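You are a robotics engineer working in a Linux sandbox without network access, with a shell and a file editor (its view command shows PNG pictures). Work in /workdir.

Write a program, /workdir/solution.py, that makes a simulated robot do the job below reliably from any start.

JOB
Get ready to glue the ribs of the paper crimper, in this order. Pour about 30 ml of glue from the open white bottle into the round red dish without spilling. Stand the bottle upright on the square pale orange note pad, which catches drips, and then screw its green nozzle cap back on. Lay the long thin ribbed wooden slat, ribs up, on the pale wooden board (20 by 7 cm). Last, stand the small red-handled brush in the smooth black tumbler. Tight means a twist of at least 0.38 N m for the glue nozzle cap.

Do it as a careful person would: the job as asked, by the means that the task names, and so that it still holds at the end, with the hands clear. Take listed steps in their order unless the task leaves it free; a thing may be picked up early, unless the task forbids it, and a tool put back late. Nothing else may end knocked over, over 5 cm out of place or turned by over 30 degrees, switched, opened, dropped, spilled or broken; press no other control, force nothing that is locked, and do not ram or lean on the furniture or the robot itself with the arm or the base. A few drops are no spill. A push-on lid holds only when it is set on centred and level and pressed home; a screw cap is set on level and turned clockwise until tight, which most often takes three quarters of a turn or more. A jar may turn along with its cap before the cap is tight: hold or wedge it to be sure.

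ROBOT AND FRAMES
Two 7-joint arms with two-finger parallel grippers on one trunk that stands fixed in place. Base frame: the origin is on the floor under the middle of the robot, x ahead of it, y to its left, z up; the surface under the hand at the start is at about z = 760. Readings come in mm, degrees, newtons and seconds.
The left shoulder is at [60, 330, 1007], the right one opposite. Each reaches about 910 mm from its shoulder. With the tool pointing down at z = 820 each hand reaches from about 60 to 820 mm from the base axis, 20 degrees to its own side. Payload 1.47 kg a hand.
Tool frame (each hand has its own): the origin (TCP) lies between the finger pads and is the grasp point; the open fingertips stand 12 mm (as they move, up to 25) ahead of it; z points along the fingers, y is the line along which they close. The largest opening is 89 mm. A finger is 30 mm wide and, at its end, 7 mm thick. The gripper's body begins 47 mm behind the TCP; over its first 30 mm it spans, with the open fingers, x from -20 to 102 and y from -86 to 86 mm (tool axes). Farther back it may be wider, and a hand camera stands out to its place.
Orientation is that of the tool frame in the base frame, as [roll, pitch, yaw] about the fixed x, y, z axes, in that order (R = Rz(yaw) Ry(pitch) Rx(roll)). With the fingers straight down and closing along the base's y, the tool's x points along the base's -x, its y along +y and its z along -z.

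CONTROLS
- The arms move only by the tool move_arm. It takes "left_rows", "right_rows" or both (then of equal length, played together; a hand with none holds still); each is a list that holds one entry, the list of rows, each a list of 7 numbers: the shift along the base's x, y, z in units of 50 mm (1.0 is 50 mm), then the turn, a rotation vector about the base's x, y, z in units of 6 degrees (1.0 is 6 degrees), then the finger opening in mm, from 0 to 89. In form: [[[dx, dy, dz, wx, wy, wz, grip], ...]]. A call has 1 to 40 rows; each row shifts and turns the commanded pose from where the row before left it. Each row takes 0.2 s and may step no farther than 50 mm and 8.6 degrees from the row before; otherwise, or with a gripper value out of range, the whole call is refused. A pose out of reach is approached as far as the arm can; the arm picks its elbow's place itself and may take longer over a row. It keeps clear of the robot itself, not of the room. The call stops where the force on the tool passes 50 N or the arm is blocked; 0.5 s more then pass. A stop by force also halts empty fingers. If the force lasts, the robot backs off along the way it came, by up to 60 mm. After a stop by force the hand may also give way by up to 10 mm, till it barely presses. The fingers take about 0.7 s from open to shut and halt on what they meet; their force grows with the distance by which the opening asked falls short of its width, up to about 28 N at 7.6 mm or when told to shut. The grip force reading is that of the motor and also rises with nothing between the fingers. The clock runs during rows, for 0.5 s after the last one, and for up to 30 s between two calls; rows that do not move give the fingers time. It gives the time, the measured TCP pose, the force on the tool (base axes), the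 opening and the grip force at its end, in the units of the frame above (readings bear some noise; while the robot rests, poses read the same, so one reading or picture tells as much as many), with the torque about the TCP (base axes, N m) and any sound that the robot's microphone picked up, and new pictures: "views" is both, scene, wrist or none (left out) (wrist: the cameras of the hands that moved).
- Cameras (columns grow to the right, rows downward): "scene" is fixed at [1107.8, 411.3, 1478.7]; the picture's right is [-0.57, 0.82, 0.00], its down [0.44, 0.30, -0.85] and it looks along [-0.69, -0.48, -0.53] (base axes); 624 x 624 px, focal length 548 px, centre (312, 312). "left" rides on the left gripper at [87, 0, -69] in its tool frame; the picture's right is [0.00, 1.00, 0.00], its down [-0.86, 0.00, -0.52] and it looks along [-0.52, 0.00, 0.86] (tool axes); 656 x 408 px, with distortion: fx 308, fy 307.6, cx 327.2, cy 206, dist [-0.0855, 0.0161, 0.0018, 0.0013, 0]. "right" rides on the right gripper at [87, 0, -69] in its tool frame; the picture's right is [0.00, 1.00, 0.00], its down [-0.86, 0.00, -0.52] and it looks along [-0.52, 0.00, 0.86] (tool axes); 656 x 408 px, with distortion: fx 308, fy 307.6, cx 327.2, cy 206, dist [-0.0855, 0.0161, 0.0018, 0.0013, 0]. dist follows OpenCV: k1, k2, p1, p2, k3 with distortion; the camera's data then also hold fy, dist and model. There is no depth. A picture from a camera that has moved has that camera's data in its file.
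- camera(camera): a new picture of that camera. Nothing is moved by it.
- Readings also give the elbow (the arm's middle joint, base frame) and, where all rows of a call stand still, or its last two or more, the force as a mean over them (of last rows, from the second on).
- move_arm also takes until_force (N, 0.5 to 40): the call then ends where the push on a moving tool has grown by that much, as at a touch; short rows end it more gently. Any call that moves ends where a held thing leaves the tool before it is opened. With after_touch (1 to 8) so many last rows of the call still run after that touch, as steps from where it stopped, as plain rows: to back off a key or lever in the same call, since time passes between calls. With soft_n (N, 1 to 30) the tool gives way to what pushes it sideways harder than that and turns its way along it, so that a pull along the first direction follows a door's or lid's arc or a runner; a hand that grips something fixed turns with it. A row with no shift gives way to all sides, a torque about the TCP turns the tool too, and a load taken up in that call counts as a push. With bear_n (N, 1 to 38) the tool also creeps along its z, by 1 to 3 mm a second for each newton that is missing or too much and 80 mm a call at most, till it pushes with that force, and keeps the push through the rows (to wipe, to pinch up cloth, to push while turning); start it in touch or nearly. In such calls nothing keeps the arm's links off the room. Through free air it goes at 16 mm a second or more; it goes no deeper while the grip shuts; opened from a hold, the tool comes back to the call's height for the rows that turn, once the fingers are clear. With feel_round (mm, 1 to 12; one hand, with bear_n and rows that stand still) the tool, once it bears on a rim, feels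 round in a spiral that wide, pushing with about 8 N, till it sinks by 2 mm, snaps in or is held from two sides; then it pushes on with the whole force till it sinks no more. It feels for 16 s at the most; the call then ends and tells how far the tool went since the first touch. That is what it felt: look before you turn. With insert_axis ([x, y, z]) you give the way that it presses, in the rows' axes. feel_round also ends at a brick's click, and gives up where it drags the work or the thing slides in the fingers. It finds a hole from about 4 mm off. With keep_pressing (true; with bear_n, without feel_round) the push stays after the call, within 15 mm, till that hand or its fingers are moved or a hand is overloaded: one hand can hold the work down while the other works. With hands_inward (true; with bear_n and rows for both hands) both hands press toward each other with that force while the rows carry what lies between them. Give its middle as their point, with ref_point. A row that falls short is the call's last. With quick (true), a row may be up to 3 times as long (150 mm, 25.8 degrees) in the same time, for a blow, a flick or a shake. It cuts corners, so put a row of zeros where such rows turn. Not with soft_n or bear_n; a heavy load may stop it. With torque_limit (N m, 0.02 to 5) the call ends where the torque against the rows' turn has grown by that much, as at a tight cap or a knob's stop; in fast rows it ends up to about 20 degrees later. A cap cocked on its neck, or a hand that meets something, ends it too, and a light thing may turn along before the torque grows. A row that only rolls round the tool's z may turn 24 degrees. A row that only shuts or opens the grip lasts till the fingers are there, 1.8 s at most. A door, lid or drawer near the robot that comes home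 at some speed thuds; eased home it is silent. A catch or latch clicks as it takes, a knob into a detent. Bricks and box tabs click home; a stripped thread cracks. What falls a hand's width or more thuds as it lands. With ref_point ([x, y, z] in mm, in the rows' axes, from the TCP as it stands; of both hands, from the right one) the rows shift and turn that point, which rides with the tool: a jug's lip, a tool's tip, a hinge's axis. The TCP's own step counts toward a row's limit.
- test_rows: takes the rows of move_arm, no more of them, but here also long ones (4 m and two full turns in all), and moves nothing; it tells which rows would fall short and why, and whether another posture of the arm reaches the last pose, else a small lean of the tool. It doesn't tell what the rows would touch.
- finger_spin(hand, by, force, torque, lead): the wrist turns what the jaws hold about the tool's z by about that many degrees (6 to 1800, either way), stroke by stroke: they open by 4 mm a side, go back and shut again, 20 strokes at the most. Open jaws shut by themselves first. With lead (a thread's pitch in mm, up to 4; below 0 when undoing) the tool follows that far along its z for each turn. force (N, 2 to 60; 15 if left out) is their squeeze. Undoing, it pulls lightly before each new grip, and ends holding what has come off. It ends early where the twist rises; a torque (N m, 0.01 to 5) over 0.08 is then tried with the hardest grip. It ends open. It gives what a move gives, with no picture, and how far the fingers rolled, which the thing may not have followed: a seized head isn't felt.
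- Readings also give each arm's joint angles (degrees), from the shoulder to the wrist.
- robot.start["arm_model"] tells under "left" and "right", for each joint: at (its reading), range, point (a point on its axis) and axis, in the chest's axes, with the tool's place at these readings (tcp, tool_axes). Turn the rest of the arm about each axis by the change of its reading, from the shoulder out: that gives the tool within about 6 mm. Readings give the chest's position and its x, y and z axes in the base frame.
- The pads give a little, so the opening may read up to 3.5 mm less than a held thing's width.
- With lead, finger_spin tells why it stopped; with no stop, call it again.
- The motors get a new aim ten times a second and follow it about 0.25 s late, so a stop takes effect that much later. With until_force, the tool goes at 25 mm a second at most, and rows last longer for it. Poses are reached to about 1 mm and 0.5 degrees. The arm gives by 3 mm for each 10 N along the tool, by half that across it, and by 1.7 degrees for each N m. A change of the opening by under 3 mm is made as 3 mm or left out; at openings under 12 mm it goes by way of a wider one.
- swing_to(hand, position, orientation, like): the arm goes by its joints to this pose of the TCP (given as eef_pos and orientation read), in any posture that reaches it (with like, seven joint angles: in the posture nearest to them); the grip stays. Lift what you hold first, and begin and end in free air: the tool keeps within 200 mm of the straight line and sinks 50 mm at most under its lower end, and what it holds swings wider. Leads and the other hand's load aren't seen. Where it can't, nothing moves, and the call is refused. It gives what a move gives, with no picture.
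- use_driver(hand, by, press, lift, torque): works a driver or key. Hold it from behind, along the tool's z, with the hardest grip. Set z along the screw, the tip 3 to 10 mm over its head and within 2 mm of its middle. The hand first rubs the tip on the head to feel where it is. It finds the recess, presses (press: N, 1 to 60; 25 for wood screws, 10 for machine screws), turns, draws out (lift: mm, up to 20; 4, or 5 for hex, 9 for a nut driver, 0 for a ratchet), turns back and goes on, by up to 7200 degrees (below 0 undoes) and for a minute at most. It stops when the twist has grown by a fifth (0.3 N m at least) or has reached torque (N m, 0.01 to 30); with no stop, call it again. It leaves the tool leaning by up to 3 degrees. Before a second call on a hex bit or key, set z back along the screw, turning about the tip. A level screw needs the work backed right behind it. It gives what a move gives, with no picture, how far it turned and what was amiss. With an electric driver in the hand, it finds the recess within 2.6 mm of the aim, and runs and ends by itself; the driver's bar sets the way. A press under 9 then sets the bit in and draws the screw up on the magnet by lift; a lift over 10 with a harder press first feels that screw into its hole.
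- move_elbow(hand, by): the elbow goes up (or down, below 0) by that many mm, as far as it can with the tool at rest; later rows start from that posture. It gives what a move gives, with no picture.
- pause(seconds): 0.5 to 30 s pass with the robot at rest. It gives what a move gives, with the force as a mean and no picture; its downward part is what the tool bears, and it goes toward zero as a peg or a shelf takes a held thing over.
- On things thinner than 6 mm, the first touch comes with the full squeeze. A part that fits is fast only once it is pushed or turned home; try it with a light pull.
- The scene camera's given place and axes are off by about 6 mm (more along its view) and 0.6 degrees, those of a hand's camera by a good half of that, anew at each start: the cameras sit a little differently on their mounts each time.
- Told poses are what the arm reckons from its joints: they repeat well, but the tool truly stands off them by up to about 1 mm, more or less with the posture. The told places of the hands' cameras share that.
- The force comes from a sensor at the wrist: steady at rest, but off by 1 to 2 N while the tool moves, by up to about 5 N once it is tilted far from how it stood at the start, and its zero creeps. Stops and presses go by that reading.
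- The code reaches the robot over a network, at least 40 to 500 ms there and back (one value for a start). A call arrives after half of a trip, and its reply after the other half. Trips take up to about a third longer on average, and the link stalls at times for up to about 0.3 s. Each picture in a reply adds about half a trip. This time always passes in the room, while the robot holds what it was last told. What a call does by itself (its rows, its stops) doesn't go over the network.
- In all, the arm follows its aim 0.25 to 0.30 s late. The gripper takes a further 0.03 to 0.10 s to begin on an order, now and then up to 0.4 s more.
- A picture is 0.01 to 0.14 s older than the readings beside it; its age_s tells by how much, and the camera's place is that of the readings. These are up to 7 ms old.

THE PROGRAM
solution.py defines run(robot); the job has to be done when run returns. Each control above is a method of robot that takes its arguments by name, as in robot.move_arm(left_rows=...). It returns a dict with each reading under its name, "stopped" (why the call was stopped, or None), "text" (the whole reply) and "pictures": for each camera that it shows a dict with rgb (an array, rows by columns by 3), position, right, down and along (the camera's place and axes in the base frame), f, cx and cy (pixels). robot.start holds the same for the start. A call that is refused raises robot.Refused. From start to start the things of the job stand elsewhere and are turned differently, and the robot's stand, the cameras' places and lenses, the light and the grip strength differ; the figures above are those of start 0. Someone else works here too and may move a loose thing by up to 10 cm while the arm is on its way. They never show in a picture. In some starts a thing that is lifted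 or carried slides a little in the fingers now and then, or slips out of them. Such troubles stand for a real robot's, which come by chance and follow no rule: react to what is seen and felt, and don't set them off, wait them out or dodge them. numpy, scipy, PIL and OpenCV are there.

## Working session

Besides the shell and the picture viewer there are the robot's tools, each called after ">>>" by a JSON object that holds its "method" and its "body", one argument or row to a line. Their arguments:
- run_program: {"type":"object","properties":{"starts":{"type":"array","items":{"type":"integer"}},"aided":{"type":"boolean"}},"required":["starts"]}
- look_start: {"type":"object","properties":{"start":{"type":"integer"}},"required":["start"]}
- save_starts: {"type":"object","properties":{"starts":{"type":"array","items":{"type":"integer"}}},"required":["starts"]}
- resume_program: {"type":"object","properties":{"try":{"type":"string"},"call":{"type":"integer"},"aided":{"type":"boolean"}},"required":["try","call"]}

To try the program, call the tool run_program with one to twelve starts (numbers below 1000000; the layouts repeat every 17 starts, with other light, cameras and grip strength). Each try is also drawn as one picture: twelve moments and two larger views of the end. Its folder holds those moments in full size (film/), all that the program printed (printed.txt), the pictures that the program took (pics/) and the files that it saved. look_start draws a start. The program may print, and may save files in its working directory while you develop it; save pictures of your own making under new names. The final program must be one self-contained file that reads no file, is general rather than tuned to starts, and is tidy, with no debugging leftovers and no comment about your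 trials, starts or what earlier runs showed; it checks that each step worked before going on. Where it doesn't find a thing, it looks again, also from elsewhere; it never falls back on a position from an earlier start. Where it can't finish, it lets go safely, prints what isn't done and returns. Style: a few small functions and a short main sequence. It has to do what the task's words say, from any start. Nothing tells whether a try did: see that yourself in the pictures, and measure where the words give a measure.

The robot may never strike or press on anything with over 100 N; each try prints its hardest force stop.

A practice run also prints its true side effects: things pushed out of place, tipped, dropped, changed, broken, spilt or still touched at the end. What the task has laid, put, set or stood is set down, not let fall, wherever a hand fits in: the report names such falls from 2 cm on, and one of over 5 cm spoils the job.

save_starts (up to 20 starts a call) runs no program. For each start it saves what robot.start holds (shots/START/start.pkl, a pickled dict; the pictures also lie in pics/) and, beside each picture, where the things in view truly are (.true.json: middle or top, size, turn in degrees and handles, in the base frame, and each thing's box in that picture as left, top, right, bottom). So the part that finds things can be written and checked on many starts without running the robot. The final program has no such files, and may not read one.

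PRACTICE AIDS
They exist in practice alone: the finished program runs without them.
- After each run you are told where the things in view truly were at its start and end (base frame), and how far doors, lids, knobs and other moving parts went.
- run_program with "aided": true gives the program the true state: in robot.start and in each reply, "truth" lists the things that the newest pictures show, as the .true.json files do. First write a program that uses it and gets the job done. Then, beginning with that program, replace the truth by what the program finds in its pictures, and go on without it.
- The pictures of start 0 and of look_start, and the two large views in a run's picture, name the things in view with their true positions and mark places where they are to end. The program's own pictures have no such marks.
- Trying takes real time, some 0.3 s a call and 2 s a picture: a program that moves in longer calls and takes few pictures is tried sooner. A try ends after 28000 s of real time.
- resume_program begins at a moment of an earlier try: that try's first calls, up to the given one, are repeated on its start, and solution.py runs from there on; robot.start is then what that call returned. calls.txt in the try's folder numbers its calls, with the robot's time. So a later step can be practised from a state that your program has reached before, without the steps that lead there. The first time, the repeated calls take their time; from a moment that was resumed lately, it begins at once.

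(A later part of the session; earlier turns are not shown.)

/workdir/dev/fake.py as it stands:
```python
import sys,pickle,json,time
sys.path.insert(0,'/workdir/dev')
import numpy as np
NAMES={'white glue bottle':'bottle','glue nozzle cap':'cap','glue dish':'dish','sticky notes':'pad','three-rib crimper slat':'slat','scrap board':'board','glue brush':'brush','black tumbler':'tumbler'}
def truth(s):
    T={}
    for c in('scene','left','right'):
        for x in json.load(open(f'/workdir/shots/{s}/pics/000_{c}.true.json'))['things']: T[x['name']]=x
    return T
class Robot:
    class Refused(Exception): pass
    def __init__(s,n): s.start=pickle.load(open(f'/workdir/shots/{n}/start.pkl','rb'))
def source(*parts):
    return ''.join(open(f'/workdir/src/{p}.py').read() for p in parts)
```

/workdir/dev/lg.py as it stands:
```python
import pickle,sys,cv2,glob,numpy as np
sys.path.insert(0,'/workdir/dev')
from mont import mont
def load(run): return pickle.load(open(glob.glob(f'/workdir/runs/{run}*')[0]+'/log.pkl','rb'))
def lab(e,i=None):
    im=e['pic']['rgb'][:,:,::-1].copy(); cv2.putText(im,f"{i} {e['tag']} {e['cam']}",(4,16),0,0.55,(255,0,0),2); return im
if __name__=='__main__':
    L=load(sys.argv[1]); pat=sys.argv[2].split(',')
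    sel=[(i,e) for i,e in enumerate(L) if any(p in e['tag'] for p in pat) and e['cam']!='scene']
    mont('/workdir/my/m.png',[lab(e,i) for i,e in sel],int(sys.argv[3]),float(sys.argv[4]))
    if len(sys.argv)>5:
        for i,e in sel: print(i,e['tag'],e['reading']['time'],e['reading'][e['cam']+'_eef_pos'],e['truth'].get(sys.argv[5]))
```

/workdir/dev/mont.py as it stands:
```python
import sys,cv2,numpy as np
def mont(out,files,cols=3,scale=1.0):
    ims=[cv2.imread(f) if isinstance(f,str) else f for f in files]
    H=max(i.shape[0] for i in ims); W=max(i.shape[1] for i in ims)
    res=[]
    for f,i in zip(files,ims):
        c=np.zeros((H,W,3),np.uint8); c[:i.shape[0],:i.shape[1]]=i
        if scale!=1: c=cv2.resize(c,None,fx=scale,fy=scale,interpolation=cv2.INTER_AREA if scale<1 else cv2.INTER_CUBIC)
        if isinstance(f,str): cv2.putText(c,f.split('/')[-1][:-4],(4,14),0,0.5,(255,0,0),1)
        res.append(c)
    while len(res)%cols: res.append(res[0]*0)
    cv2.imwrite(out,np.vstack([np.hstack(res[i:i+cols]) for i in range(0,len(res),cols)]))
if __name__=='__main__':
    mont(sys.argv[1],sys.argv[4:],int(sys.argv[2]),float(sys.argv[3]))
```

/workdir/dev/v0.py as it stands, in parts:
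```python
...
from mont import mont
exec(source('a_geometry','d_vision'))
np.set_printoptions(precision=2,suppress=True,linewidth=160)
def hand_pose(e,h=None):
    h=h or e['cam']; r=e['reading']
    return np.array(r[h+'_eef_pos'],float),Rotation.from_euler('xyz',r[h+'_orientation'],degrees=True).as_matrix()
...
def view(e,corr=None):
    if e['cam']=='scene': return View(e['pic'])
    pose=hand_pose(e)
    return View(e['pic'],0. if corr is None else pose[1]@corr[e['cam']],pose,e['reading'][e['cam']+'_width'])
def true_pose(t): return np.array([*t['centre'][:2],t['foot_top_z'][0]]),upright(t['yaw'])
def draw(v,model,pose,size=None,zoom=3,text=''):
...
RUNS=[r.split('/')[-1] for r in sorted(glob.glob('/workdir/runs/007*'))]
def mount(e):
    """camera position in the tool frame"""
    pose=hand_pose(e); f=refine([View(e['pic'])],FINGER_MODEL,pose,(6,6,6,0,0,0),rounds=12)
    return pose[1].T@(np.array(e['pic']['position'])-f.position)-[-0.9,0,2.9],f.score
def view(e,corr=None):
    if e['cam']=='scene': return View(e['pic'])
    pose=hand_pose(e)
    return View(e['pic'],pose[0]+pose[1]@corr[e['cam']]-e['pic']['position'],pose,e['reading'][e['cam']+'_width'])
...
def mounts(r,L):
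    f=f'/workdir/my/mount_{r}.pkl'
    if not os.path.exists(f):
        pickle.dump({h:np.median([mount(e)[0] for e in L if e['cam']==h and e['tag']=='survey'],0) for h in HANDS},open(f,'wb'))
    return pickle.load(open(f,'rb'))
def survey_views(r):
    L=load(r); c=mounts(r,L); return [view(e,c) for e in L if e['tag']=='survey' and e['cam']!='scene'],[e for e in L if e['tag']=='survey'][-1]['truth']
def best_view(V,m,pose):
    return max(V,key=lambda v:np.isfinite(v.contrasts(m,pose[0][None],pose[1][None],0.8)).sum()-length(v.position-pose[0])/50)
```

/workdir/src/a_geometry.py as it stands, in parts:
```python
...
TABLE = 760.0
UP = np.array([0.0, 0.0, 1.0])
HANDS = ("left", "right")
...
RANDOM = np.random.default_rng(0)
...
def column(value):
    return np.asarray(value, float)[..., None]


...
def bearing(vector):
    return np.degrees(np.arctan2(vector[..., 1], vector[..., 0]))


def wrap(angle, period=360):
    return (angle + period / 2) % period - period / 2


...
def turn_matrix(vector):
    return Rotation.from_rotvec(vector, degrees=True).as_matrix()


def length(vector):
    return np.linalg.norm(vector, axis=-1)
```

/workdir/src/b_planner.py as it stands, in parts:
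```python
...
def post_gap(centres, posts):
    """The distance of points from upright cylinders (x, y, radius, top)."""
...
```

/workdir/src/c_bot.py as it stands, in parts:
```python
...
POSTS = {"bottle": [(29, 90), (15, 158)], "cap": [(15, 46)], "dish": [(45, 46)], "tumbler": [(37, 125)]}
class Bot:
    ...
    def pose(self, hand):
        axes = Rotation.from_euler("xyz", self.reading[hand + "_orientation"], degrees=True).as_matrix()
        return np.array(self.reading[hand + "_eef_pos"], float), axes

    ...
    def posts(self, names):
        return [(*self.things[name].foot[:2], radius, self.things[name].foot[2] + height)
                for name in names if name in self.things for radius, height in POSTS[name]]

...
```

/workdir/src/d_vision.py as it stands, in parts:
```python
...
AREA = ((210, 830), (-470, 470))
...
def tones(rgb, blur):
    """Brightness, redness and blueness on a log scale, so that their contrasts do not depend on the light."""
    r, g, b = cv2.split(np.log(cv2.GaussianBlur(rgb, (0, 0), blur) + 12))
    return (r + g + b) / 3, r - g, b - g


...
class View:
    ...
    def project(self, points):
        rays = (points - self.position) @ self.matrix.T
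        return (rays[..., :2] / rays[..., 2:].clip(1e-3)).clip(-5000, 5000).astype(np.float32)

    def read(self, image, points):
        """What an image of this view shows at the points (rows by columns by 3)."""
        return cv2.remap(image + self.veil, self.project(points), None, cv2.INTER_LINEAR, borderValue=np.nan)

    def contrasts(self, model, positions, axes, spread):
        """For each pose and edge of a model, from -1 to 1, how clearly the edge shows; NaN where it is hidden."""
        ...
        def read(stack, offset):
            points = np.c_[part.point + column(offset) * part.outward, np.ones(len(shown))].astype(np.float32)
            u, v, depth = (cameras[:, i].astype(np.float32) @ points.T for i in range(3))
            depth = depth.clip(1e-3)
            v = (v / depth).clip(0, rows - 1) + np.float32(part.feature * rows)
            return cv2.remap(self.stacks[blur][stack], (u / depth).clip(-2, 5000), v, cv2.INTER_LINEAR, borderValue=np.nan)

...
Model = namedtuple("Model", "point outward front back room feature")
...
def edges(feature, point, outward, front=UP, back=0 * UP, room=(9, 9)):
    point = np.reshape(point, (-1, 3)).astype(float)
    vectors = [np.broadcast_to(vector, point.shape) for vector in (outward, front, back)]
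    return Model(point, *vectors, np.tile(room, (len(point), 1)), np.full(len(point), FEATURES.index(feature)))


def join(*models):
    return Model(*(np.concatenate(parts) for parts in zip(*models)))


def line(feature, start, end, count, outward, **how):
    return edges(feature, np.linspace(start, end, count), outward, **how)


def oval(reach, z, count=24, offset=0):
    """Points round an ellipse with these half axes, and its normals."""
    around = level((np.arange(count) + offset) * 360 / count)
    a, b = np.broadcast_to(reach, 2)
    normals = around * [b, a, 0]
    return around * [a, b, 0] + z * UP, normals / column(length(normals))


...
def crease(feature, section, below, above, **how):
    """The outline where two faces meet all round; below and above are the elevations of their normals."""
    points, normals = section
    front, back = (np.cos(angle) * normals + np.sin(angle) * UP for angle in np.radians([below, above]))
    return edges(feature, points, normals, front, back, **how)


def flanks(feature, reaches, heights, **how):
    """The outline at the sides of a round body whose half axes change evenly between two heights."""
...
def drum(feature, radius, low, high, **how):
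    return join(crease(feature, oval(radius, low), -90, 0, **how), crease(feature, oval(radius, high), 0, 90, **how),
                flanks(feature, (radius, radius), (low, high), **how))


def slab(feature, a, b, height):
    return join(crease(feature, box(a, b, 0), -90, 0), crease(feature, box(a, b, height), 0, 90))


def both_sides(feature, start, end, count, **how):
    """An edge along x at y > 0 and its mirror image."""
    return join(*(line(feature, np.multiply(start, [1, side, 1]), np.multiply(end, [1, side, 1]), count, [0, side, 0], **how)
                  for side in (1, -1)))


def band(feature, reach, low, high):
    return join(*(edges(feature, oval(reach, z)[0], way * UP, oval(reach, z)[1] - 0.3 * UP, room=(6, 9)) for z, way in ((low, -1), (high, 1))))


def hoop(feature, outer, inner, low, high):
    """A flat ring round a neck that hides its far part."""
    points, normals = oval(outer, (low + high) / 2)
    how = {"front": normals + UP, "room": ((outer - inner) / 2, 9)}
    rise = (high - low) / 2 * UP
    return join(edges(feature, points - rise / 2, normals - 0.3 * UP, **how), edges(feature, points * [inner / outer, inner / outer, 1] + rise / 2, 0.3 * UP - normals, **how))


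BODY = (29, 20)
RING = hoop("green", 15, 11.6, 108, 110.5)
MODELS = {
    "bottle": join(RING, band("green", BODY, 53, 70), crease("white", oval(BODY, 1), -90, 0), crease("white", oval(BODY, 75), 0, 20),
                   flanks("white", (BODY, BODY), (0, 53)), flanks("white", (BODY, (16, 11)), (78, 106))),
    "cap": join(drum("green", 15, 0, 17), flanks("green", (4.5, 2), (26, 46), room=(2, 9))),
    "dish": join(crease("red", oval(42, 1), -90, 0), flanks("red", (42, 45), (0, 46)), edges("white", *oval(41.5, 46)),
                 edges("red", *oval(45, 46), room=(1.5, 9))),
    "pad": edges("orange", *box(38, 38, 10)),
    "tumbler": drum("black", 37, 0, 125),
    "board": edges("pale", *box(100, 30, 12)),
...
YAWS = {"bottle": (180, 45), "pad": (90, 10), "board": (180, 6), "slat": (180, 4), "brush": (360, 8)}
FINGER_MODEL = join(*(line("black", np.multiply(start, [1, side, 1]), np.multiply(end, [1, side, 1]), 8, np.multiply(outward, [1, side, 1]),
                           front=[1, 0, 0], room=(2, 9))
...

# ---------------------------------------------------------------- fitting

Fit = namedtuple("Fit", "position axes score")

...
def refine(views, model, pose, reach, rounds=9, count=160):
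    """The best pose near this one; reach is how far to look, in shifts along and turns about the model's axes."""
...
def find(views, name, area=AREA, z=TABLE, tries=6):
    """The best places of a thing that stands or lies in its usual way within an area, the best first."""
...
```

```bash
cd /workdir && python - <<'E'
s=open('src/d_vision.py').read()
s=s.replace('band("green", BODY, 53, 70), crease("white", oval(BODY, 1), -90, 0), crease("white", oval(BODY, 75), 0, 20),','band("green", BODY, 54, 69), crease("white", oval(BODY, 2), -90, 0), crease("white", oval(BODY, 77), 0, 20),')
s=s.replace('flanks("white", (BODY, (16, 11)), (78, 106))','flanks("white", (BODY, (17.5, 12)), (74, 106))')
s=s.replace('drum("green", 15, 0, 17), flanks("green", (4.5, 2), (26, 46), room=(2, 9))','drum("green", 14.5, 0, 15.5), flanks("green", (3.8, 1.3), (26, 46), room=(2, 9))')
s=s.replace('flanks("red", (42, 45), (0, 46)), edges("white", *oval(41.5, 46)),\n                 edges("red", *oval(45, 46), room=(1.5, 9))),','flanks("red", (41, 45.5), (0, 46)), edges("white", *oval(42.5, 46.5)),\n                 edges("red", *oval(45.5, 46), room=(1.5, 9))),')
s=s.replace('"tumbler": drum("black", 37, 0, 125),','"tumbler": join(crease("black", oval(36.3, 125, 36), 0, 90), flanks("black", (34, 36.3), (50, 125))),')
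s=s.replace('RING = hoop("green", 15, 11.6, 108, 110.5)','RING = hoop("green", 15.2, 11.5, 108, 110.5)')
open('src/d_vision.py','w').write(s)
E
cd dev; cat > v7.py <<'E'
from v0 import *
# camera mount from the truth: fit each thing in each view, then solve the mount that explains the pixels
def calib(r,h):
    L=load(r); c=mounts(r,L); obs=[]
    for e in L:
        if e['cam']!=h or e['tag'] in('start',) or any(k in e['tag'] for k in('held','over','grip','neck','stroke','capped','in','stood','laid','near')): continue
        v=view(e,c); hp=hand_pose(e)
        for n,m in MODELS.items():
            tp=true_pose(e['truth'][n])
            if e['truth'][n]['foot_top_z'][0]>761: continue
            cc=v.contrasts(m,tp[0][None],tp[1][None],0.8)
            if cc.size==0 or np.isfinite(cc).mean()<0.85: continue
            f=refine([v],m,tp,(6,6,0,0,0,1))
            if f.score<0.3: continue
            z={'bottle':80,'cap':12,'dish':40,'tumbler':120,'pad':10,'board':12}.get(n,4)
            obs.append((hp,f.position+z*UP-v.position,tp[0]+z*UP))
    def res(x):
        out=[]
        for hp,ray,X in obs:
            ray=hp[1]@turn_matrix(x[3:])@hp[1].T@ray; o=hp[0]+hp[1]@(c[h]+x[:3]); out+=list((o+ray*(X[2]-o[2])/ray[2]-X)[:2])
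        return np.r_[out,x[3:]*1.0,x[:3]*0.05]
    s=optimize.least_squares(res,np.zeros(6),loss='soft_l1')
    print(r,h,len(obs),'finger',c[h],'extra',s.x,'rms',res(np.zeros(6))[:-6].std().round(2),'->',s.fun[:-6].std().round(2)); return s.x
X=[calib(r,h) for r in ['006_start22','006_start23']+RUNS for h in HANDS]
print(np.mean(X,0),np.std(X,0))
E
time python v7.py
```

```text
006_start22 left 14 finger [ 82.69  -0.47 -72.05] extra [ 0.21  0.57  0.15  0.18 -0.08  0.08] rms 0.99 -> 0.67
006_start22 right 12 finger [ 89.06   0.82 -74.04] extra [-0.21 -0.66 -0.16  0.06 -0.01 -0.5 ] rms 1.2 -> 0.83
006_start23 left 19 finger [ 85.09   2.19 -64.5 ] extra [-1.63 -0.72  3.08  0.08  0.06 -0.32] rms 2.37 -> 1.08
006_start23 right 9 finger [ 88.59   1.23 -71.18] extra [ 0.18  0.39  1.91  0.02 -0.25  0.12] rms 0.92 -> 0.57
007_start34 left 7 finger [ 87.49  -6.8  -69.16] extra [0.05 1.72 0.71 0.11 0.19 0.65] rms 1.6 -> 0.56
007_start34 right 10 finger [ 87.77   0.14 -71.19] extra [-1.29  2.47 -0.91  0.11  0.21  0.1 ] rms 0.83 -> 0.42
007_start35 left 5 finger [ 83.26   0.27 -65.96] extra [ 0.13  1.45  1.03 -0.14  0.06  0.38] rms 0.96 -> 0.17
007_start35 right 8 finger [ 86.37   0.3  -69.26] extra [-0.72  0.88 -0.36  0.18  0.57  0.05] rms 1.48 -> 0.53
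007_start36 left 6 finger [ 90.04  -0.74 -68.61] extra [ 0.82 -0.3   0.4  -0.32  0.12  0.23] rms 1.22 -> 0.48
007_start36 right 13 finger [ 89.87   0.7  -68.33] extra [-0.11  3.65  1.08  0.67  0.05  0.29] rms 0.92 -> 0.6
007_start37 left 6 finger [ 85.35   0.88 -74.45] extra [-1.49  1.2  -1.35  0.05  0.32  0.28] rms 0.64 -> 0.33
007_start37 right 11 finger [ 84.39   3.   -63.81] extra [-0.72  1.21  1.37  0.3   0.09  0.19] rms 0.88 -> 0.54
007_start38 left 7 finger [ 88.03  -2.48 -74.39] extra [ 1.92  2.24 -0.61  0.02 -0.26  0.58] rms 1.07 -> 0.32
007_start38 right 8 finger [ 89.18   0.82 -68.35] extra [-2.97 -0.39  0.68 -0.46  0.22 -0.04] rms 1.53 -> 0.41
007_start41 left 8 finger [ 83.86   0.89 -72.59] extra [-2.15 -0.25  3.23 -0.29 -0.48  0.04] rms 2.52 -> 0.47
007_start41 right 11 finger [ 86.28   2.82 -72.87] extra [ 0.26 -0.08  1.64  0.16 -0.25 -0.56] rms 1.15 -> 0.69
007_start42 left 6 finger [ 89.84   1.81 -70.7 ] extra [-0.47  2.97 -1.66  0.48  0.02  0.41] rms 1.69 -> 0.22
007_start42 right 13 finger [ 90.17  -1.54 -71.7 ] extra [-1.18  0.45  0.3   0.25  0.23 -0.07] rms 0.82 -> 0.57
007_start43 left 8 finger [ 81.27  -0.   -68.84] extra [ 0.4   1.79  0.35  0.27 -0.27  0.1 ] rms 1.41 -> 0.61
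007_start43 right 9 finger [ 88.82   0.4  -67.77] extra [-0.54  0.44  0.76  0.11  0.16 -0.11] rms 0.68 -> 0.34
007_start44 left 7 finger [ 90.05  -1.53 -65.17] extra [-1.03  3.55 -1.09  0.83  0.45  0.22] rms 1.93 -> 0.62
007_start44 right 6 finger [ 86.36   1.14 -67.57] extra [-1.59 -1.96  0.56 -0.39  0.2  -0.46] rms 1.44 -> 0.52
007_start45 left 8 finger [ 85.66  -3.32 -66.92] extra [ 0.94  0.72  1.57 -0.28 -0.46  0.43] rms 1.65 -> 0.43
007_start45 right 12 finger [ 91.03   3.31 -75.02] extra [-0.28 -0.56 -1.66 -0.14  0.03 -0.17] rms 0.76 -> 0.64
007_start46 left 7 finger [ 86.25  -0.11 -72.31] extra [ 1.68  2.91  1.65  0.38 -0.22  0.37] rms 1.26 -> 0.4
007_start46 right 12 finger [ 82.16  -0.29 -68.57] extra [-3.89  1.86  1.97  0.24  0.14 -0.25] rms 1.5 -> 0.45
007_start47 left 10 finger [ 85.71  -1.45 -66.06] extra [-0.16  2.09  2.61  0.05 -0.39  0.31] rms 1.97 -> 0.84
007_start47 right 10 finger [ 89.13   1.07 -72.3 ] extra [0.02 2.08 0.27 0.31 0.22 0.07] rms 0.94 -> 0.7
[-0.49  1.06  0.63  0.1   0.02  0.09] [1.24 1.39 1.3  0.29 0.26 0.31]
real	0m9.582s
user	0m12.268s
sys	0m1.460s
```

```bash
cd /workdir && python - <<'E'
s=open('src/d_vision.py').read()
a=s.index('FINGER_MODEL ='); b=s.index('# ---------------------------------------------------------------- fitting')
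s=s[:a]+'''FINGER_MODEL = join(*(mirrored("black", start, end, 8, outward, front=[1, 0, 0], room=(2, 9)) for start, end, outward in (
    ((15, 45.5, 9.7), (15, 50.5, 9.7), (0.7, 0, 0.7)), ((12.5, 44.4, 9.7), (-11.5, 44.4, 9.7), (0, -0.7, 0.7)),
    ((-14.6, 44.4, 7), (-14.6, 44.4, -17), (-0.7, -0.7, 0)), ((15, 51.4, 8), (15, 51.4, -5), (0.7, 0.7, 0)))))


'''+s[b:]
a=s.index('def both_sides'); b=s.index('def band')
s=s[:a]+'''def mirrored(feature, start, end, count, outward=(0, 1, 0), **how):
    """A straight edge and its mirror image at the other side of y = 0."""
    return join(*(line(feature, flip * start, flip * end, count, flip * outward, **how) for flip in np.array([[1, 1, 1], [1, -1, 1]])))


'''+s[b:]
s=s.replace('both_sides(','mirrored(')
a=s.index('def slab'); b=s.index('def mirrored'); s=s[:a]+s[b:]
open('src/d_vision.py','w').write(s)
E
rm my/mount_*; cd dev; sed -i 's/-\[-0.9,0,2.9\]//' v0.py
cat > v2.py <<'E'
from v0 import *
names=sys.argv[1].split(',') if len(sys.argv)>1 else list(MODELS)
E={n:[] for n in names}; out={}
for r in RUNS+['006_start22','006_start23']:
    V,T=survey_views(r)
    for n in names:
        t0=time.time(); F=find(V,n); f=F[0]; tp=true_pose(T[n])
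        if n=='bottle': f=refine(V,MODELS[n],f[:2],(3,3,0,0,0,60))
        d=tp[1].T@(f.position-tp[0]); dy=wrap(bearing(f.axes[:,0])-T[n]['yaw'],YAWS.get(n,(1e-3,))[0])
        rest=[g.score for g in F if length(g.position-tp[0])>(25 if n not in('slat','brush','board') else 150)]
        E[n].append([d[0],d[1],dy,f.score,max(rest or [0]),time.time()-t0])
for n in names:
    e=np.array(E[n]); print(n,'time',e[:,5].mean().round(2))
    for k,c in zip(('dx','dy','dyaw','score','rival'),e.T):
        if k!='dyaw' or n in YAWS: print('  ',f'{k:6s}',c.round(2 if k in('score','rival') else 1))
E
export OMP_NUM_THREADS=1 OPENBLAS_NUM_THREADS=1; time python v2.py
```

```text
bottle time 1.82
   dx     [-0.5 -0.8  0.7 -0.1 -0.1 -2.2  1.7  0.5  0.1  0.7 -1.1 -1.3 -0.3 -0.3]
   dy     [ 0.  -0.5  0.4  0.3  2.7 -2.2  0.1 -0.3 -0.3 -1.8  0.5  0.6 -0.3  1.5]
   dyaw   [  5.4  -9.7  -3.3  -6.3   4.   -7.7  -0.6   2.2  -6.9  -3.3  -2.8 -12.8   6.8  -2.9]
   score  [0.58 0.52 0.49 0.64 0.58 0.6  0.55 0.61 0.47 0.6  0.64 0.55 0.59 0.64]
   rival  [0.25 0.21 0.26 0.25 0.25 0.26 0.24 0.25 0.26 0.27 0.26 0.23 0.21 0.21]
cap time 0.46
   dx     [ 0.9  0.5 -0.2 -0.3  3.   1.4 -0.4 -0.1  1.7  0.5  1.  -0.   0.7 -1.3]
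   dy     [ 0.2  2.   0.5  0.  -0.7 -3.  -0.1  0.5  0.6 -2.1 -1.3  0.5 -0.7  1.5]
   score  [0.68 0.6  0.72 0.73 0.68 0.69 0.67 0.68 0.6  0.71 0.67 0.62 0.65 0.69]
   rival  [0.37 0.19 0.26 0.35 0.26 0.27 0.26 0.19 0.4  0.24 0.38 0.27 0.38 0.11]
dish time 0.55
   dx     [-0.5  1.6 -0.2  0.4  0.8 -3.3  0.4 -0.2  1.7 -0.9  0.   1.1 -0.4 -0.8]
   dy     [-0.8 -1.5  0.6  1.3  0.2  0.2  1.3  1.3  1.4 -0.1  0.4 -0.7  1.2  0.6]
   score  [0.54 0.61 0.46 0.55 0.54 0.68 0.57 0.61 0.46 0.62 0.51 0.6  0.66 0.53]
   rival  [0.07 0.09 0.09 0.1  0.09 0.08 0.09 0.07 0.07 0.09 0.14 0.09 0.08 0.11]
pad time 0.7
   dx     [-1.  -1.1 -0.1  0.3 -1.5  3.1 -1.1  0.8 -2.8  1.2 -0.3 -1.3 -0.9 -1.4]
   dy     [-0.9 -0.8 -0.3 -0.  -0.2  2.4 -1.1  2.5  1.4  2.   0.4 -0.7 -0.6 -0.6]
   dyaw   [ 0.3 -0.1 -0.2  0.7  0.7 -1.1  0.2  0.6 -1.5 -0.1 -0.6  0.2 -0.  -0.7]
   score  [0.84 0.58 0.79 0.83 0.74 0.69 0.77 0.6  0.53 0.8  0.67 0.66 0.62 0.44]
   rival  [0.   0.   0.   0.   0.   0.16 0.26 0.28 0.24 0.   0.   0.   0.17 0.18]
tumbler time 0.43
   dx     [-1.6 -0.1  0.8 -0.2 -1.   2.4  0.2  0.1 -0.   1.3 -1.3  0.4 -0.4 -0.5]
   dy     [ 0.6  1.7  0.   0.   1.1 -2.4  1.2 -0.7 -0.7 -1.  -2.4 -0.1 -0.1 -0.8]
   score  [0.66 0.63 0.71 0.74 0.63 0.65 0.65 0.73 0.67 0.55 0.66 0.68 0.74 0.71]
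   rival  [0.12 0.12 0.21 0.2  0.11 0.19 0.19 0.1  0.14 0.17 0.13 0.13 0.15 0.14]
board time 1.84
   dx     [ 1.  -3.9  0.  -2.3  2.4 -0.1  0.4 -0.2  1.6  0.4  0.3  0.9  0.4 -0.3]
   dy     [-0.8  0.8  1.2  0.5 -2.3  2.9  1.3 -0.5 -0.2 -2.2  0.2  1.  -1.2  0.9]
   dyaw   [-0.4 -0.  -0.7 -0.4  1.  -0.5 -0.2 -0.6  0.2 -0.2 -0.3 -0.7 -0.5  0.6]
   score  [0.67 0.42 0.67 0.42 0.5  0.72 0.65 0.81 0.51 0.63 0.52 0.59 0.73 0.59]
   rival  [0.   0.22 0.28 0.28 0.26 0.   0.27 0.32 0.24 0.   0.23 0.26 0.   0.21]
slat time 3.46
   dx     [ 2.1 43.5  0.7  0.5 -2.6 -3.7  0.5  0.8 -1.1 -0.8  0.1 -0.7  0.7 -1.3]
   dy     [  -0.  -192.9   -3.8    0.5    1.9    0.8   -1.9    0.6    0.6    1.3    1.2   -4.6   -0.7    0.5]
   dyaw   [ -0.6 -63.3  -0.3   0.4   0.1  -0.6  -0.1   0.3  -0.7  -0.5  -0.5  -0.    0.1  -0.2]
   score  [0.49 0.3  0.46 0.58 0.55 0.64 0.38 0.63 0.3  0.36 0.37 0.47 0.6  0.63]
   rival  [0.34 0.3  0.2  0.   0.   0.14 0.2  0.17 0.22 0.13 0.11 0.15 0.25 0.19]
brush time 2.73
   dx     [-1.9 -2.1 -1.5 -2.6  1.3  0.  -2.  -2.  -2.4  0.9 -1.  -2.1 -0.3  0.8]
   dy     [ 0.6  3.4  2.7  0.7 -1.5 -2.1  0.1  0.2  0.4 -1.3  0.5 -0.1  0.2 -0.5]
   dyaw   [ 0.2  0.4  0.2  0.1 -0.3 -0.8 -1.   0.3 -1.1 -0.2  0.4  0.   0.3  0.3]
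   score  [0.69 0.68 0.64 0.66 0.67 0.71 0.73 0.57 0.49 0.64 0.73 0.53 0.7  0.74]
   rival  [0.   0.24 0.26 0.28 0.   0.29 0.33 0.3  0.3  0.31 0.3  0.27 0.   0.26]
real	2m53.685s
user	2m59.258s
sys	0m4.754s
```

```bash
cd /workdir/dev && export OMP_NUM_THREADS=1 OPENBLAS_NUM_THREADS=1; cat > v8.py <<'E'
from v0 import *
n='slat'; m=MODELS[n]; ims=[]
for r in [RUNS[i] for i in(0,1,8,9)]:
    V,T=survey_views(r); tp=true_pose(T[n]); row=[]
    for v in V:
        c=v.contrasts(m,tp[0][None],tp[1][None],0.8)
        if np.isfinite(c).sum()>15:
            f=refine([v],m,tp,(3,5,0,0,0,2)); row.append(draw(v,m,f,360,text=f'{r[4:]} {f.score:.2f} {(tp[1].T@(f.position-tp[0])).round(1)}'))
    row=(row+[np.zeros((360,360,3),np.uint8)]*3)[:3]
    g=[g for g in find(V,n) if length(g.position-tp[0])>100][0]; row.append(draw(best_view(V,m,g),m,g,360,text=f'false {g.score:.2f} {g.position.round()}')); ims+=row
mont('/workdir/my/m.png',ims,4)
E
python v8.py
```

```text
(no output)
```

View /workdir/my/m.png

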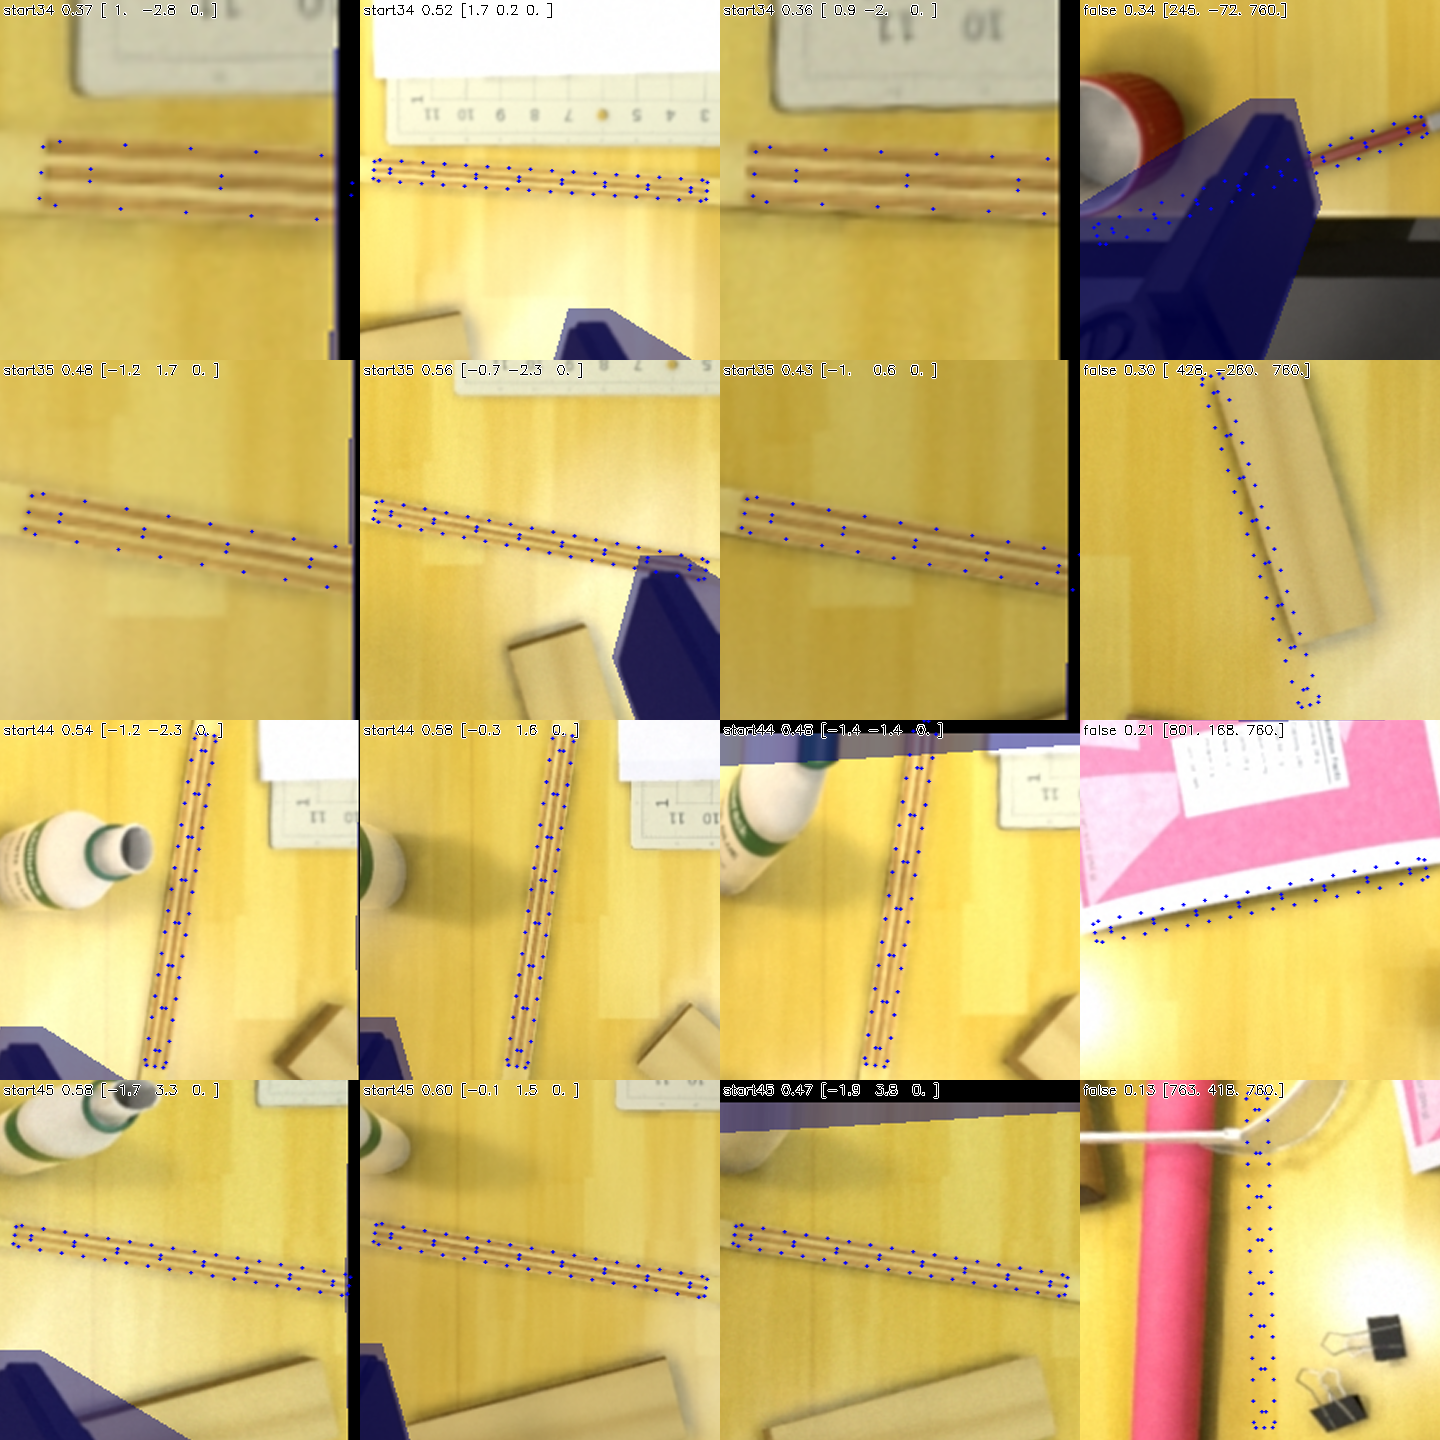

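```bash
cd /workdir && python - <<'E'
s=open('src/d_vision.py').read()
s=s.replace('''                 mirrored("brown", (-112, 1.5, 4), (112, 1.5, 4), 8, room=(1.5, 1.7)),
''','''                 mirrored("brown", (-112, 1.5, 4), (112, 1.5, 4), 8, room=(1.5, 1.7)),
                 mirrored("brown", (-105, 4.8, 4), (105, 4.8, 4), 10, (0, -1, 0), room=(1.5, 1.7)),
''')
a=s.index('Fit = namedtuple')
s=s[:a]+'''Fit = namedtuple("Fit", "position axes score count")
DOUBT = 20


def match(views, model, positions, axes, spread):
    """How well a model shows at each of these poses (1 is perfect, 0 not at all), and by how many points."""
    total, count = np.zeros(len(positions)), np.zeros(len(positions))
    for view in views:
        off_centre = abs(view.project(positions) - np.divide(view.veil.shape[::-1], 2))
        near = np.flatnonzero((off_centre < (450, 320)).all(1) | (len(positions) < 999))
        for i in np.array_split(near, len(near) // 2000 + 1) if len(near) else ():
            contrasts = view.contrasts(model, positions[i], axes[i], spread)
            total[i] += np.nansum(contrasts, 1)
            count[i] += np.isfinite(contrasts).sum(1)
    return total / (count + DOUBT), count


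def refine(views, model, pose, reach, rounds=9, count=160):
    """The best pose near this one; reach is how far to look, in shifts along and turns about the model's axes."""
    def poses(steps):
        return pose[0] + steps[:, :3] @ pose[1].T, pose[1] @ turn_matrix(steps[:, 3:])

    reach, cloud = np.array(reach, float), RANDOM.normal(0, 0.5, (5 * count, 6))
    for spread in np.geomspace(np.clip(reach[:3].max() / 2, 1, 4), 0.3, rounds):
        score = match(views, model, *poses(cloud * reach), spread)[0] - 0.01 * (cloud ** 2).sum(1)
        best = cloud[np.argsort(-score)[:12]]
        cloud = best[RANDOM.integers(6, size=count)] + RANDOM.normal(0, 0.2, (count, 12)) @ (best - best.mean(0))
        cloud += RANDOM.normal(0, 0.01, cloud.shape)
    positions, axes = poses(best[:5].mean(0, keepdims=True) * reach)
    return Fit(positions[0], axes[0], *(value[0] for value in match(views, model, positions, axes, 0.8)))


def polish(views, model, pose, turn):
    """Cameras disagree by a few mm, so each view gets a fit of its own, and these are pooled."""
    fits = [refine([view], model, pose, (4, 4, 0, 0, 0, turn), 6) for view in views]
    evidence = np.array([fit.score * (fit.count + DOUBT) for fit in fits])
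    weights, count = evidence.clip(0.01) ** 2, sum(fit.count for fit in fits)
    position = np.average([fit.position for fit in fits], 0, weights)
    axes = Rotation.from_matrix([fit.axes for fit in fits]).mean(weights).as_matrix()
    return Fit(position, axes, evidence.sum() / (count + DOUBT), count)


def upright(yaw):
    return turn_matrix(column(yaw) * UP)


def find(views, name, area=AREA, z=TABLE):
    """The best fit of a thing that stands or lies in its usual way within an area."""
    model, (period, step) = MODELS[name], YAWS.get(name, (1, 1))
    x, y, yaw = (grid.ravel() for grid in np.meshgrid(np.arange(*area[0], 7.0), np.arange(*area[1], 7.0), np.arange(0, period, step)))
    positions, axes, turn = np.c_[x, y, np.full(len(x), z)], upright(yaw), step * (period > 1)
    if len(x) > 30000:
        good = np.argsort(-match(views, Model(*(field[::3] for field in model)), positions, axes, 4)[0])[:6000]
        positions, axes = positions[good], axes[good]
    score, fits = match(views, model, positions, axes, 4)[0], []
    for _ in range(5):
        i = score.argmax()
        fit = refine(views, model, (positions[i], axes[i]), (np.ptp(model.point[:, 0]) / 12 + 6, 8, 0, 0, 0, turn))
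        fits.append(polish(views, model, fit, turn / 3) if len(views) > 1 else fit)
        offset = (positions - fit.position) @ fit.axes
        score[(abs(offset) < model.point.max(0) + 5).all(1) & (axes[:, 0] @ fit.axes[:, 0] > 0.9)] = score[i] = -1
    return max(fits, key=lambda fit: fit.score) if not DEBUG else sorted(fits, key=lambda fit: -fit.score)


# ---------------------------------------------------------------- other things on the table

CELL, CORNER, CELLS = 7.0, np.array([120.0, -700.0, TABLE]), (120, 200, 30)


def clutter_distance(views, posts):
    """A function that gives the distance of points from things that stand up from the table, save the posts.

    A place is taken if no view sees bare table through it, and two see something where another sees table."""
    places = CORNER + CELL * np.stack(np.indices(CELLS), -1)
    strange = []
    for view in views:
        light, red, blue = tones(view.rgb, 1.2)
        wood = (abs(red - 0.12) < 0.13) & (blue < -0.2) & (light > 4.1)
        strange.append(np.float32(~wood & ((light < 5.4) | (abs(red) > 0.15))))
    bare = ndimage.binary_erosion(np.any([view.read(image, places[:, :, 0]) == 0 for view, image in zip(views, strange)], 0))
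    taken = np.zeros(CELLS, bool)
    for k in range(3, 22):
        seen = np.array([view.read(image, places[:, :, k]) for view, image in zip(views, strange)])
        grounds = [view.position + (places[:, :, k] - view.position) / (1 - k * CELL / (view.position[2] - TABLE)) for view in views]
        behind = np.array([ndimage.map_coordinates(bare, ((ground - CORNER) / CELL)[..., :2].transpose(2, 0, 1), order=0) for ground in grounds])
        taken[:, :, :k + 1] |= (~(seen < 0.5).any(0) & (((seen > 0.5) & behind).sum(0) >= 2))[..., None]
    taken &= (post_gap(places[:, :, 0], posts) > 25)[..., None]
    taken = ndimage.binary_opening(taken, np.ones((2, 2, 1)))
    field = CELL * (ndimage.distance_transform_edt(~taken) - 0.5) if taken.any() else np.full(CELLS, 999.0)
    if DEBUG: DEBUG.append(taken)
    return lambda points: ndimage.map_coordinates(field, np.moveaxis((points - CORNER) / CELL, -1, 0), order=1, cval=999.0)


DEBUG = []
'''
open('src/d_vision.py','w').write(s)
E
cd dev; sed -i "s/exec(source('a_geometry','d_vision'))/exec(source('a_geometry','b_planner','c_bot','d_vision')); DEBUG.append(0)/" v0.py
cat > v9.py <<'E'
from v0 import *
ims=[]
for r in RUNS[:12]:
    V,T=survey_views(r); posts=[(*T[n]['centre'][:2],rad,760+h) for n in POSTS for rad,h in POSTS[n]]
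    t0=time.time(); clutter_distance(V,posts); tk=DEBUG[-1]; H=tk.sum(2)*7
    im=cv2.applyColorMap((H*1.7).clip(0,255).astype(np.uint8),cv2.COLORMAP_JET); im[H==0]=255
    im=cv2.resize(im,None,fx=2.4,fy=2.4,interpolation=cv2.INTER_NEAREST)
    for n,t in T.items():
        if 'size' in t:
            c=(np.array(t['centre'][:2])-CORNER[:2])/7*2.4; bx=cv2.boxPoints(((c[1],c[0]),(t['size'][1]/7*2.4,t['size'][0]/7*2.4),-t['yaw']))
            cv2.polylines(im,[bx.astype(np.int32)],True,(0,0,0) if t['foot_top_z'][1]>785 else (170,170,170),1)
    ims.append(im[::-1,::-1].copy())
print(time.time()-t0)
mont('/workdir/my/m.png',ims,3)
E
export OMP_NUM_THREADS=1 OPENBLAS_NUM_THREADS=1; python v9.py & python v2.py slat,board,bottle; wait
```

```text
0.44208717346191406
slat time 4.35
   dx     [  2.4  -0.6   0.8   1.2  -2.5  -4.1   1.7   0.5  -1.3  -1.4   0.4  -1.4 116.7  -1.4]
   dy     [  -0.    -2.1    0.     0.5    2.     0.6   -1.     0.6   -0.4    2.1    0.6   -1.9 -101.2    0.5]
   dyaw   [-0.2 -0.2 -0.3  0.4  0.5 -0.7 -0.1  0.3 -0.1  0.1 -0.   0.  10.4 -0.2]
   score  [0.62 0.68 0.65 0.62 0.75 0.72 0.75 0.81 0.72 0.71 0.77 0.66 0.24 0.8 ]
   rival  [0.25 0.   0.19 0.   0.   0.   0.   0.   0.24 0.   0.   0.   0.24 0.21]
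board time 1.88
   dx     [ 0.8 -3.2 -0.  -1.9  2.9 -0.5  0.2 -0.4  1.  -0.1  0.1  0.7  0.3 -0.5]
   dy     [-0.6  1.4  0.8 -0.4 -0.6  2.8  1.9 -0.  -1.2 -2.4  0.6  1.4 -1.4  0.2]
   dyaw   [-0.4 -0.3  0.1 -0.3  0.3 -0.6 -0.3 -0.5  0.3 -0.2 -0.2 -0.6 -0.5  0.4]
   score  [0.69 0.49 0.75 0.48 0.62 0.81 0.67 0.83 0.56 0.69 0.56 0.74 0.77 0.63]
   rival  [0.   0.23 0.   0.3  0.   0.   0.4  0.32 0.   0.   0.26 0.   0.   0.  ]
bottle time 1.79
   dx     [-0.6 -0.8  0.6  0.1 -0.1 -2.1  1.7  0.5  0.1  0.7 -1.2 -1.3 -0.2 -0.3]
   dy     [ 0.  -0.5  0.4  0.5  2.7 -2.2  0.1 -0.3 -0.3 -1.8  0.5  0.6 -0.3  1.5]
   dyaw   [  5.3  -9.7  -3.2  -8.4   4.   -7.8  -0.7   2.2  -6.9  -3.2  -2.8 -12.8   6.7  -2.9]
   score  [0.58 0.52 0.49 0.64 0.58 0.6  0.55 0.61 0.47 0.6  0.64 0.55 0.59 0.64]
   rival  [0.   0.   0.28 0.   0.28 0.   0.   0.   0.   0.   0.   0.   0.26 0.  ]
```

View /workdir/my/m.png

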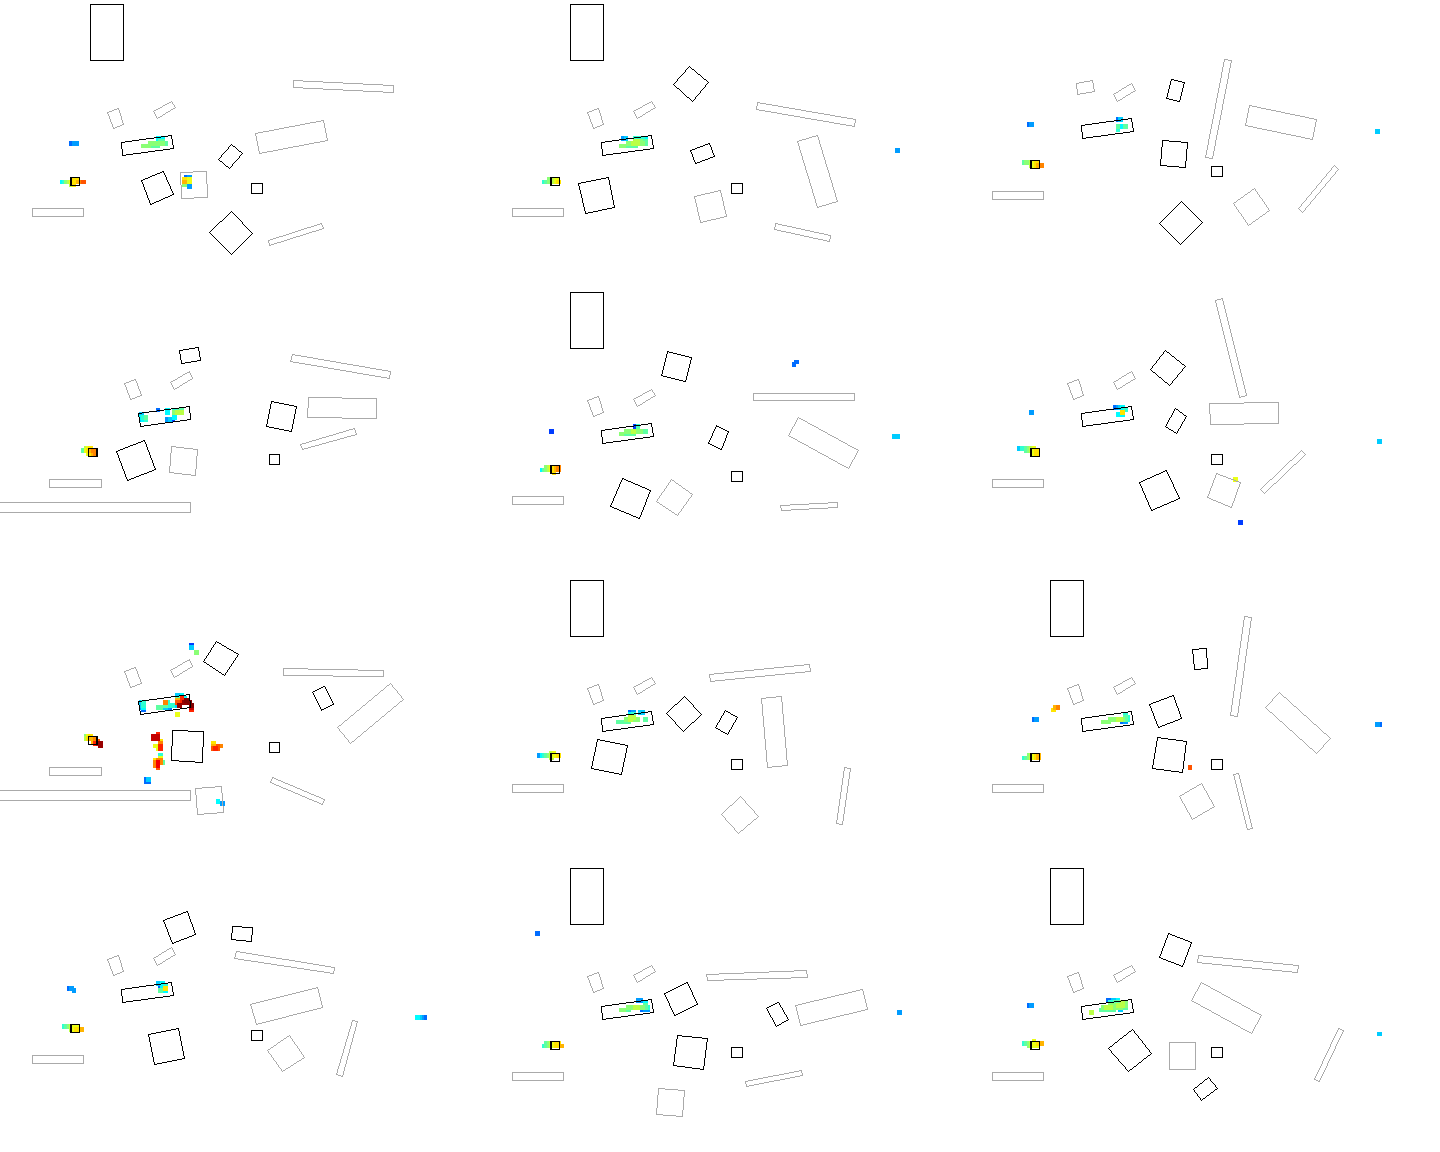

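```bash
cd /workdir && python - <<'E'
s=open('src/d_vision.py').read()
s=s.replace('''        wood = (abs(red - 0.12) < 0.13) & (blue < -0.2) & (light > 4.1)
        strange.append(np.float32(~wood & ((light < 5.4) | (abs(red) > 0.15))))''','''        wood, glare = (abs(red - 0.16) < 0.19) & (blue < -0.2) & (light > 4.0), (light > 5.35) & (abs(red) < 0.15)
        strange.append(np.float32(~wood & ~glare))''')
s=s.replace('''        taken[:, :, :k + 1] |= (~(seen < 0.5).any(0) & (((seen > 0.5) & behind).sum(0) >= 2))[..., None]
    taken &= (post_gap(places[:, :, 0], posts) > 25)[..., None]
    taken = ndimage.binary_opening(taken, np.ones((2, 2, 1)))
''','''        possible = ~(seen < 0.5).any(0) & (seen > 0.5).any(0) & (post_gap(places[:, :, 0], posts) > 25)
        sure = ndimage.binary_opening(possible & (((seen > 0.5) & behind).sum(0) >= 2), np.ones((2, 2)))
        taken[:, :, :k + 1] |= ndimage.binary_dilation(sure, np.ones((3, 3)), 16, possible)[..., None]
''')
s=s.replace('''    if len(x) > 30000:
        good = np.argsort(-match(views, Model(*(field[::3] for field in model)), positions, axes, 4)[0])[:6000]
        positions, axes = positions[good], axes[good]
    score, fits = match(views, model, positions, axes, 4)[0], []
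    for _ in range(5):''','''    bold = Model(*(field[model.room[:, 1] > 4] for field in model))
    if len(x) > 30000:
        good = np.argsort(-match(views, Model(*(field[::3] for field in bold)), positions, axes, 4)[0])[:8000]
        positions, axes = positions[good], axes[good]
    score, fits = match(views, bold, positions, axes, 4)[0], []
    for _ in range(7):''')
open('src/d_vision.py','w').write(s)
E
cd dev; export OMP_NUM_THREADS=1 OPENBLAS_NUM_THREADS=1; python v9.py & python v2.py slat; wait
```

```text
0.4440574645996094
slat time 3.08
   dx     [457.1  -0.6   0.8   1.3  -2.6  -4.    0.7   0.4  -1.3  -1.3   0.3  -1.1   0.4  -1.4]
   dy     [-67.6  -2.1   0.    0.5   2.    0.6  -1.    0.6  -0.4   2.1   0.6  -1.9  -0.7   0.4]
   dyaw   [13.8 -0.2 -0.3  0.4  0.5 -0.7 -0.1  0.3 -0.1  0.1 -0.1 -0.   0.3 -0.2]
   score  [0.25 0.68 0.65 0.62 0.75 0.72 0.75 0.81 0.72 0.71 0.77 0.66 0.67 0.8 ]
   rival  [0.25 0.2  0.19 0.   0.   0.18 0.09 0.14 0.24 0.   0.   0.   0.24 0.21]
```

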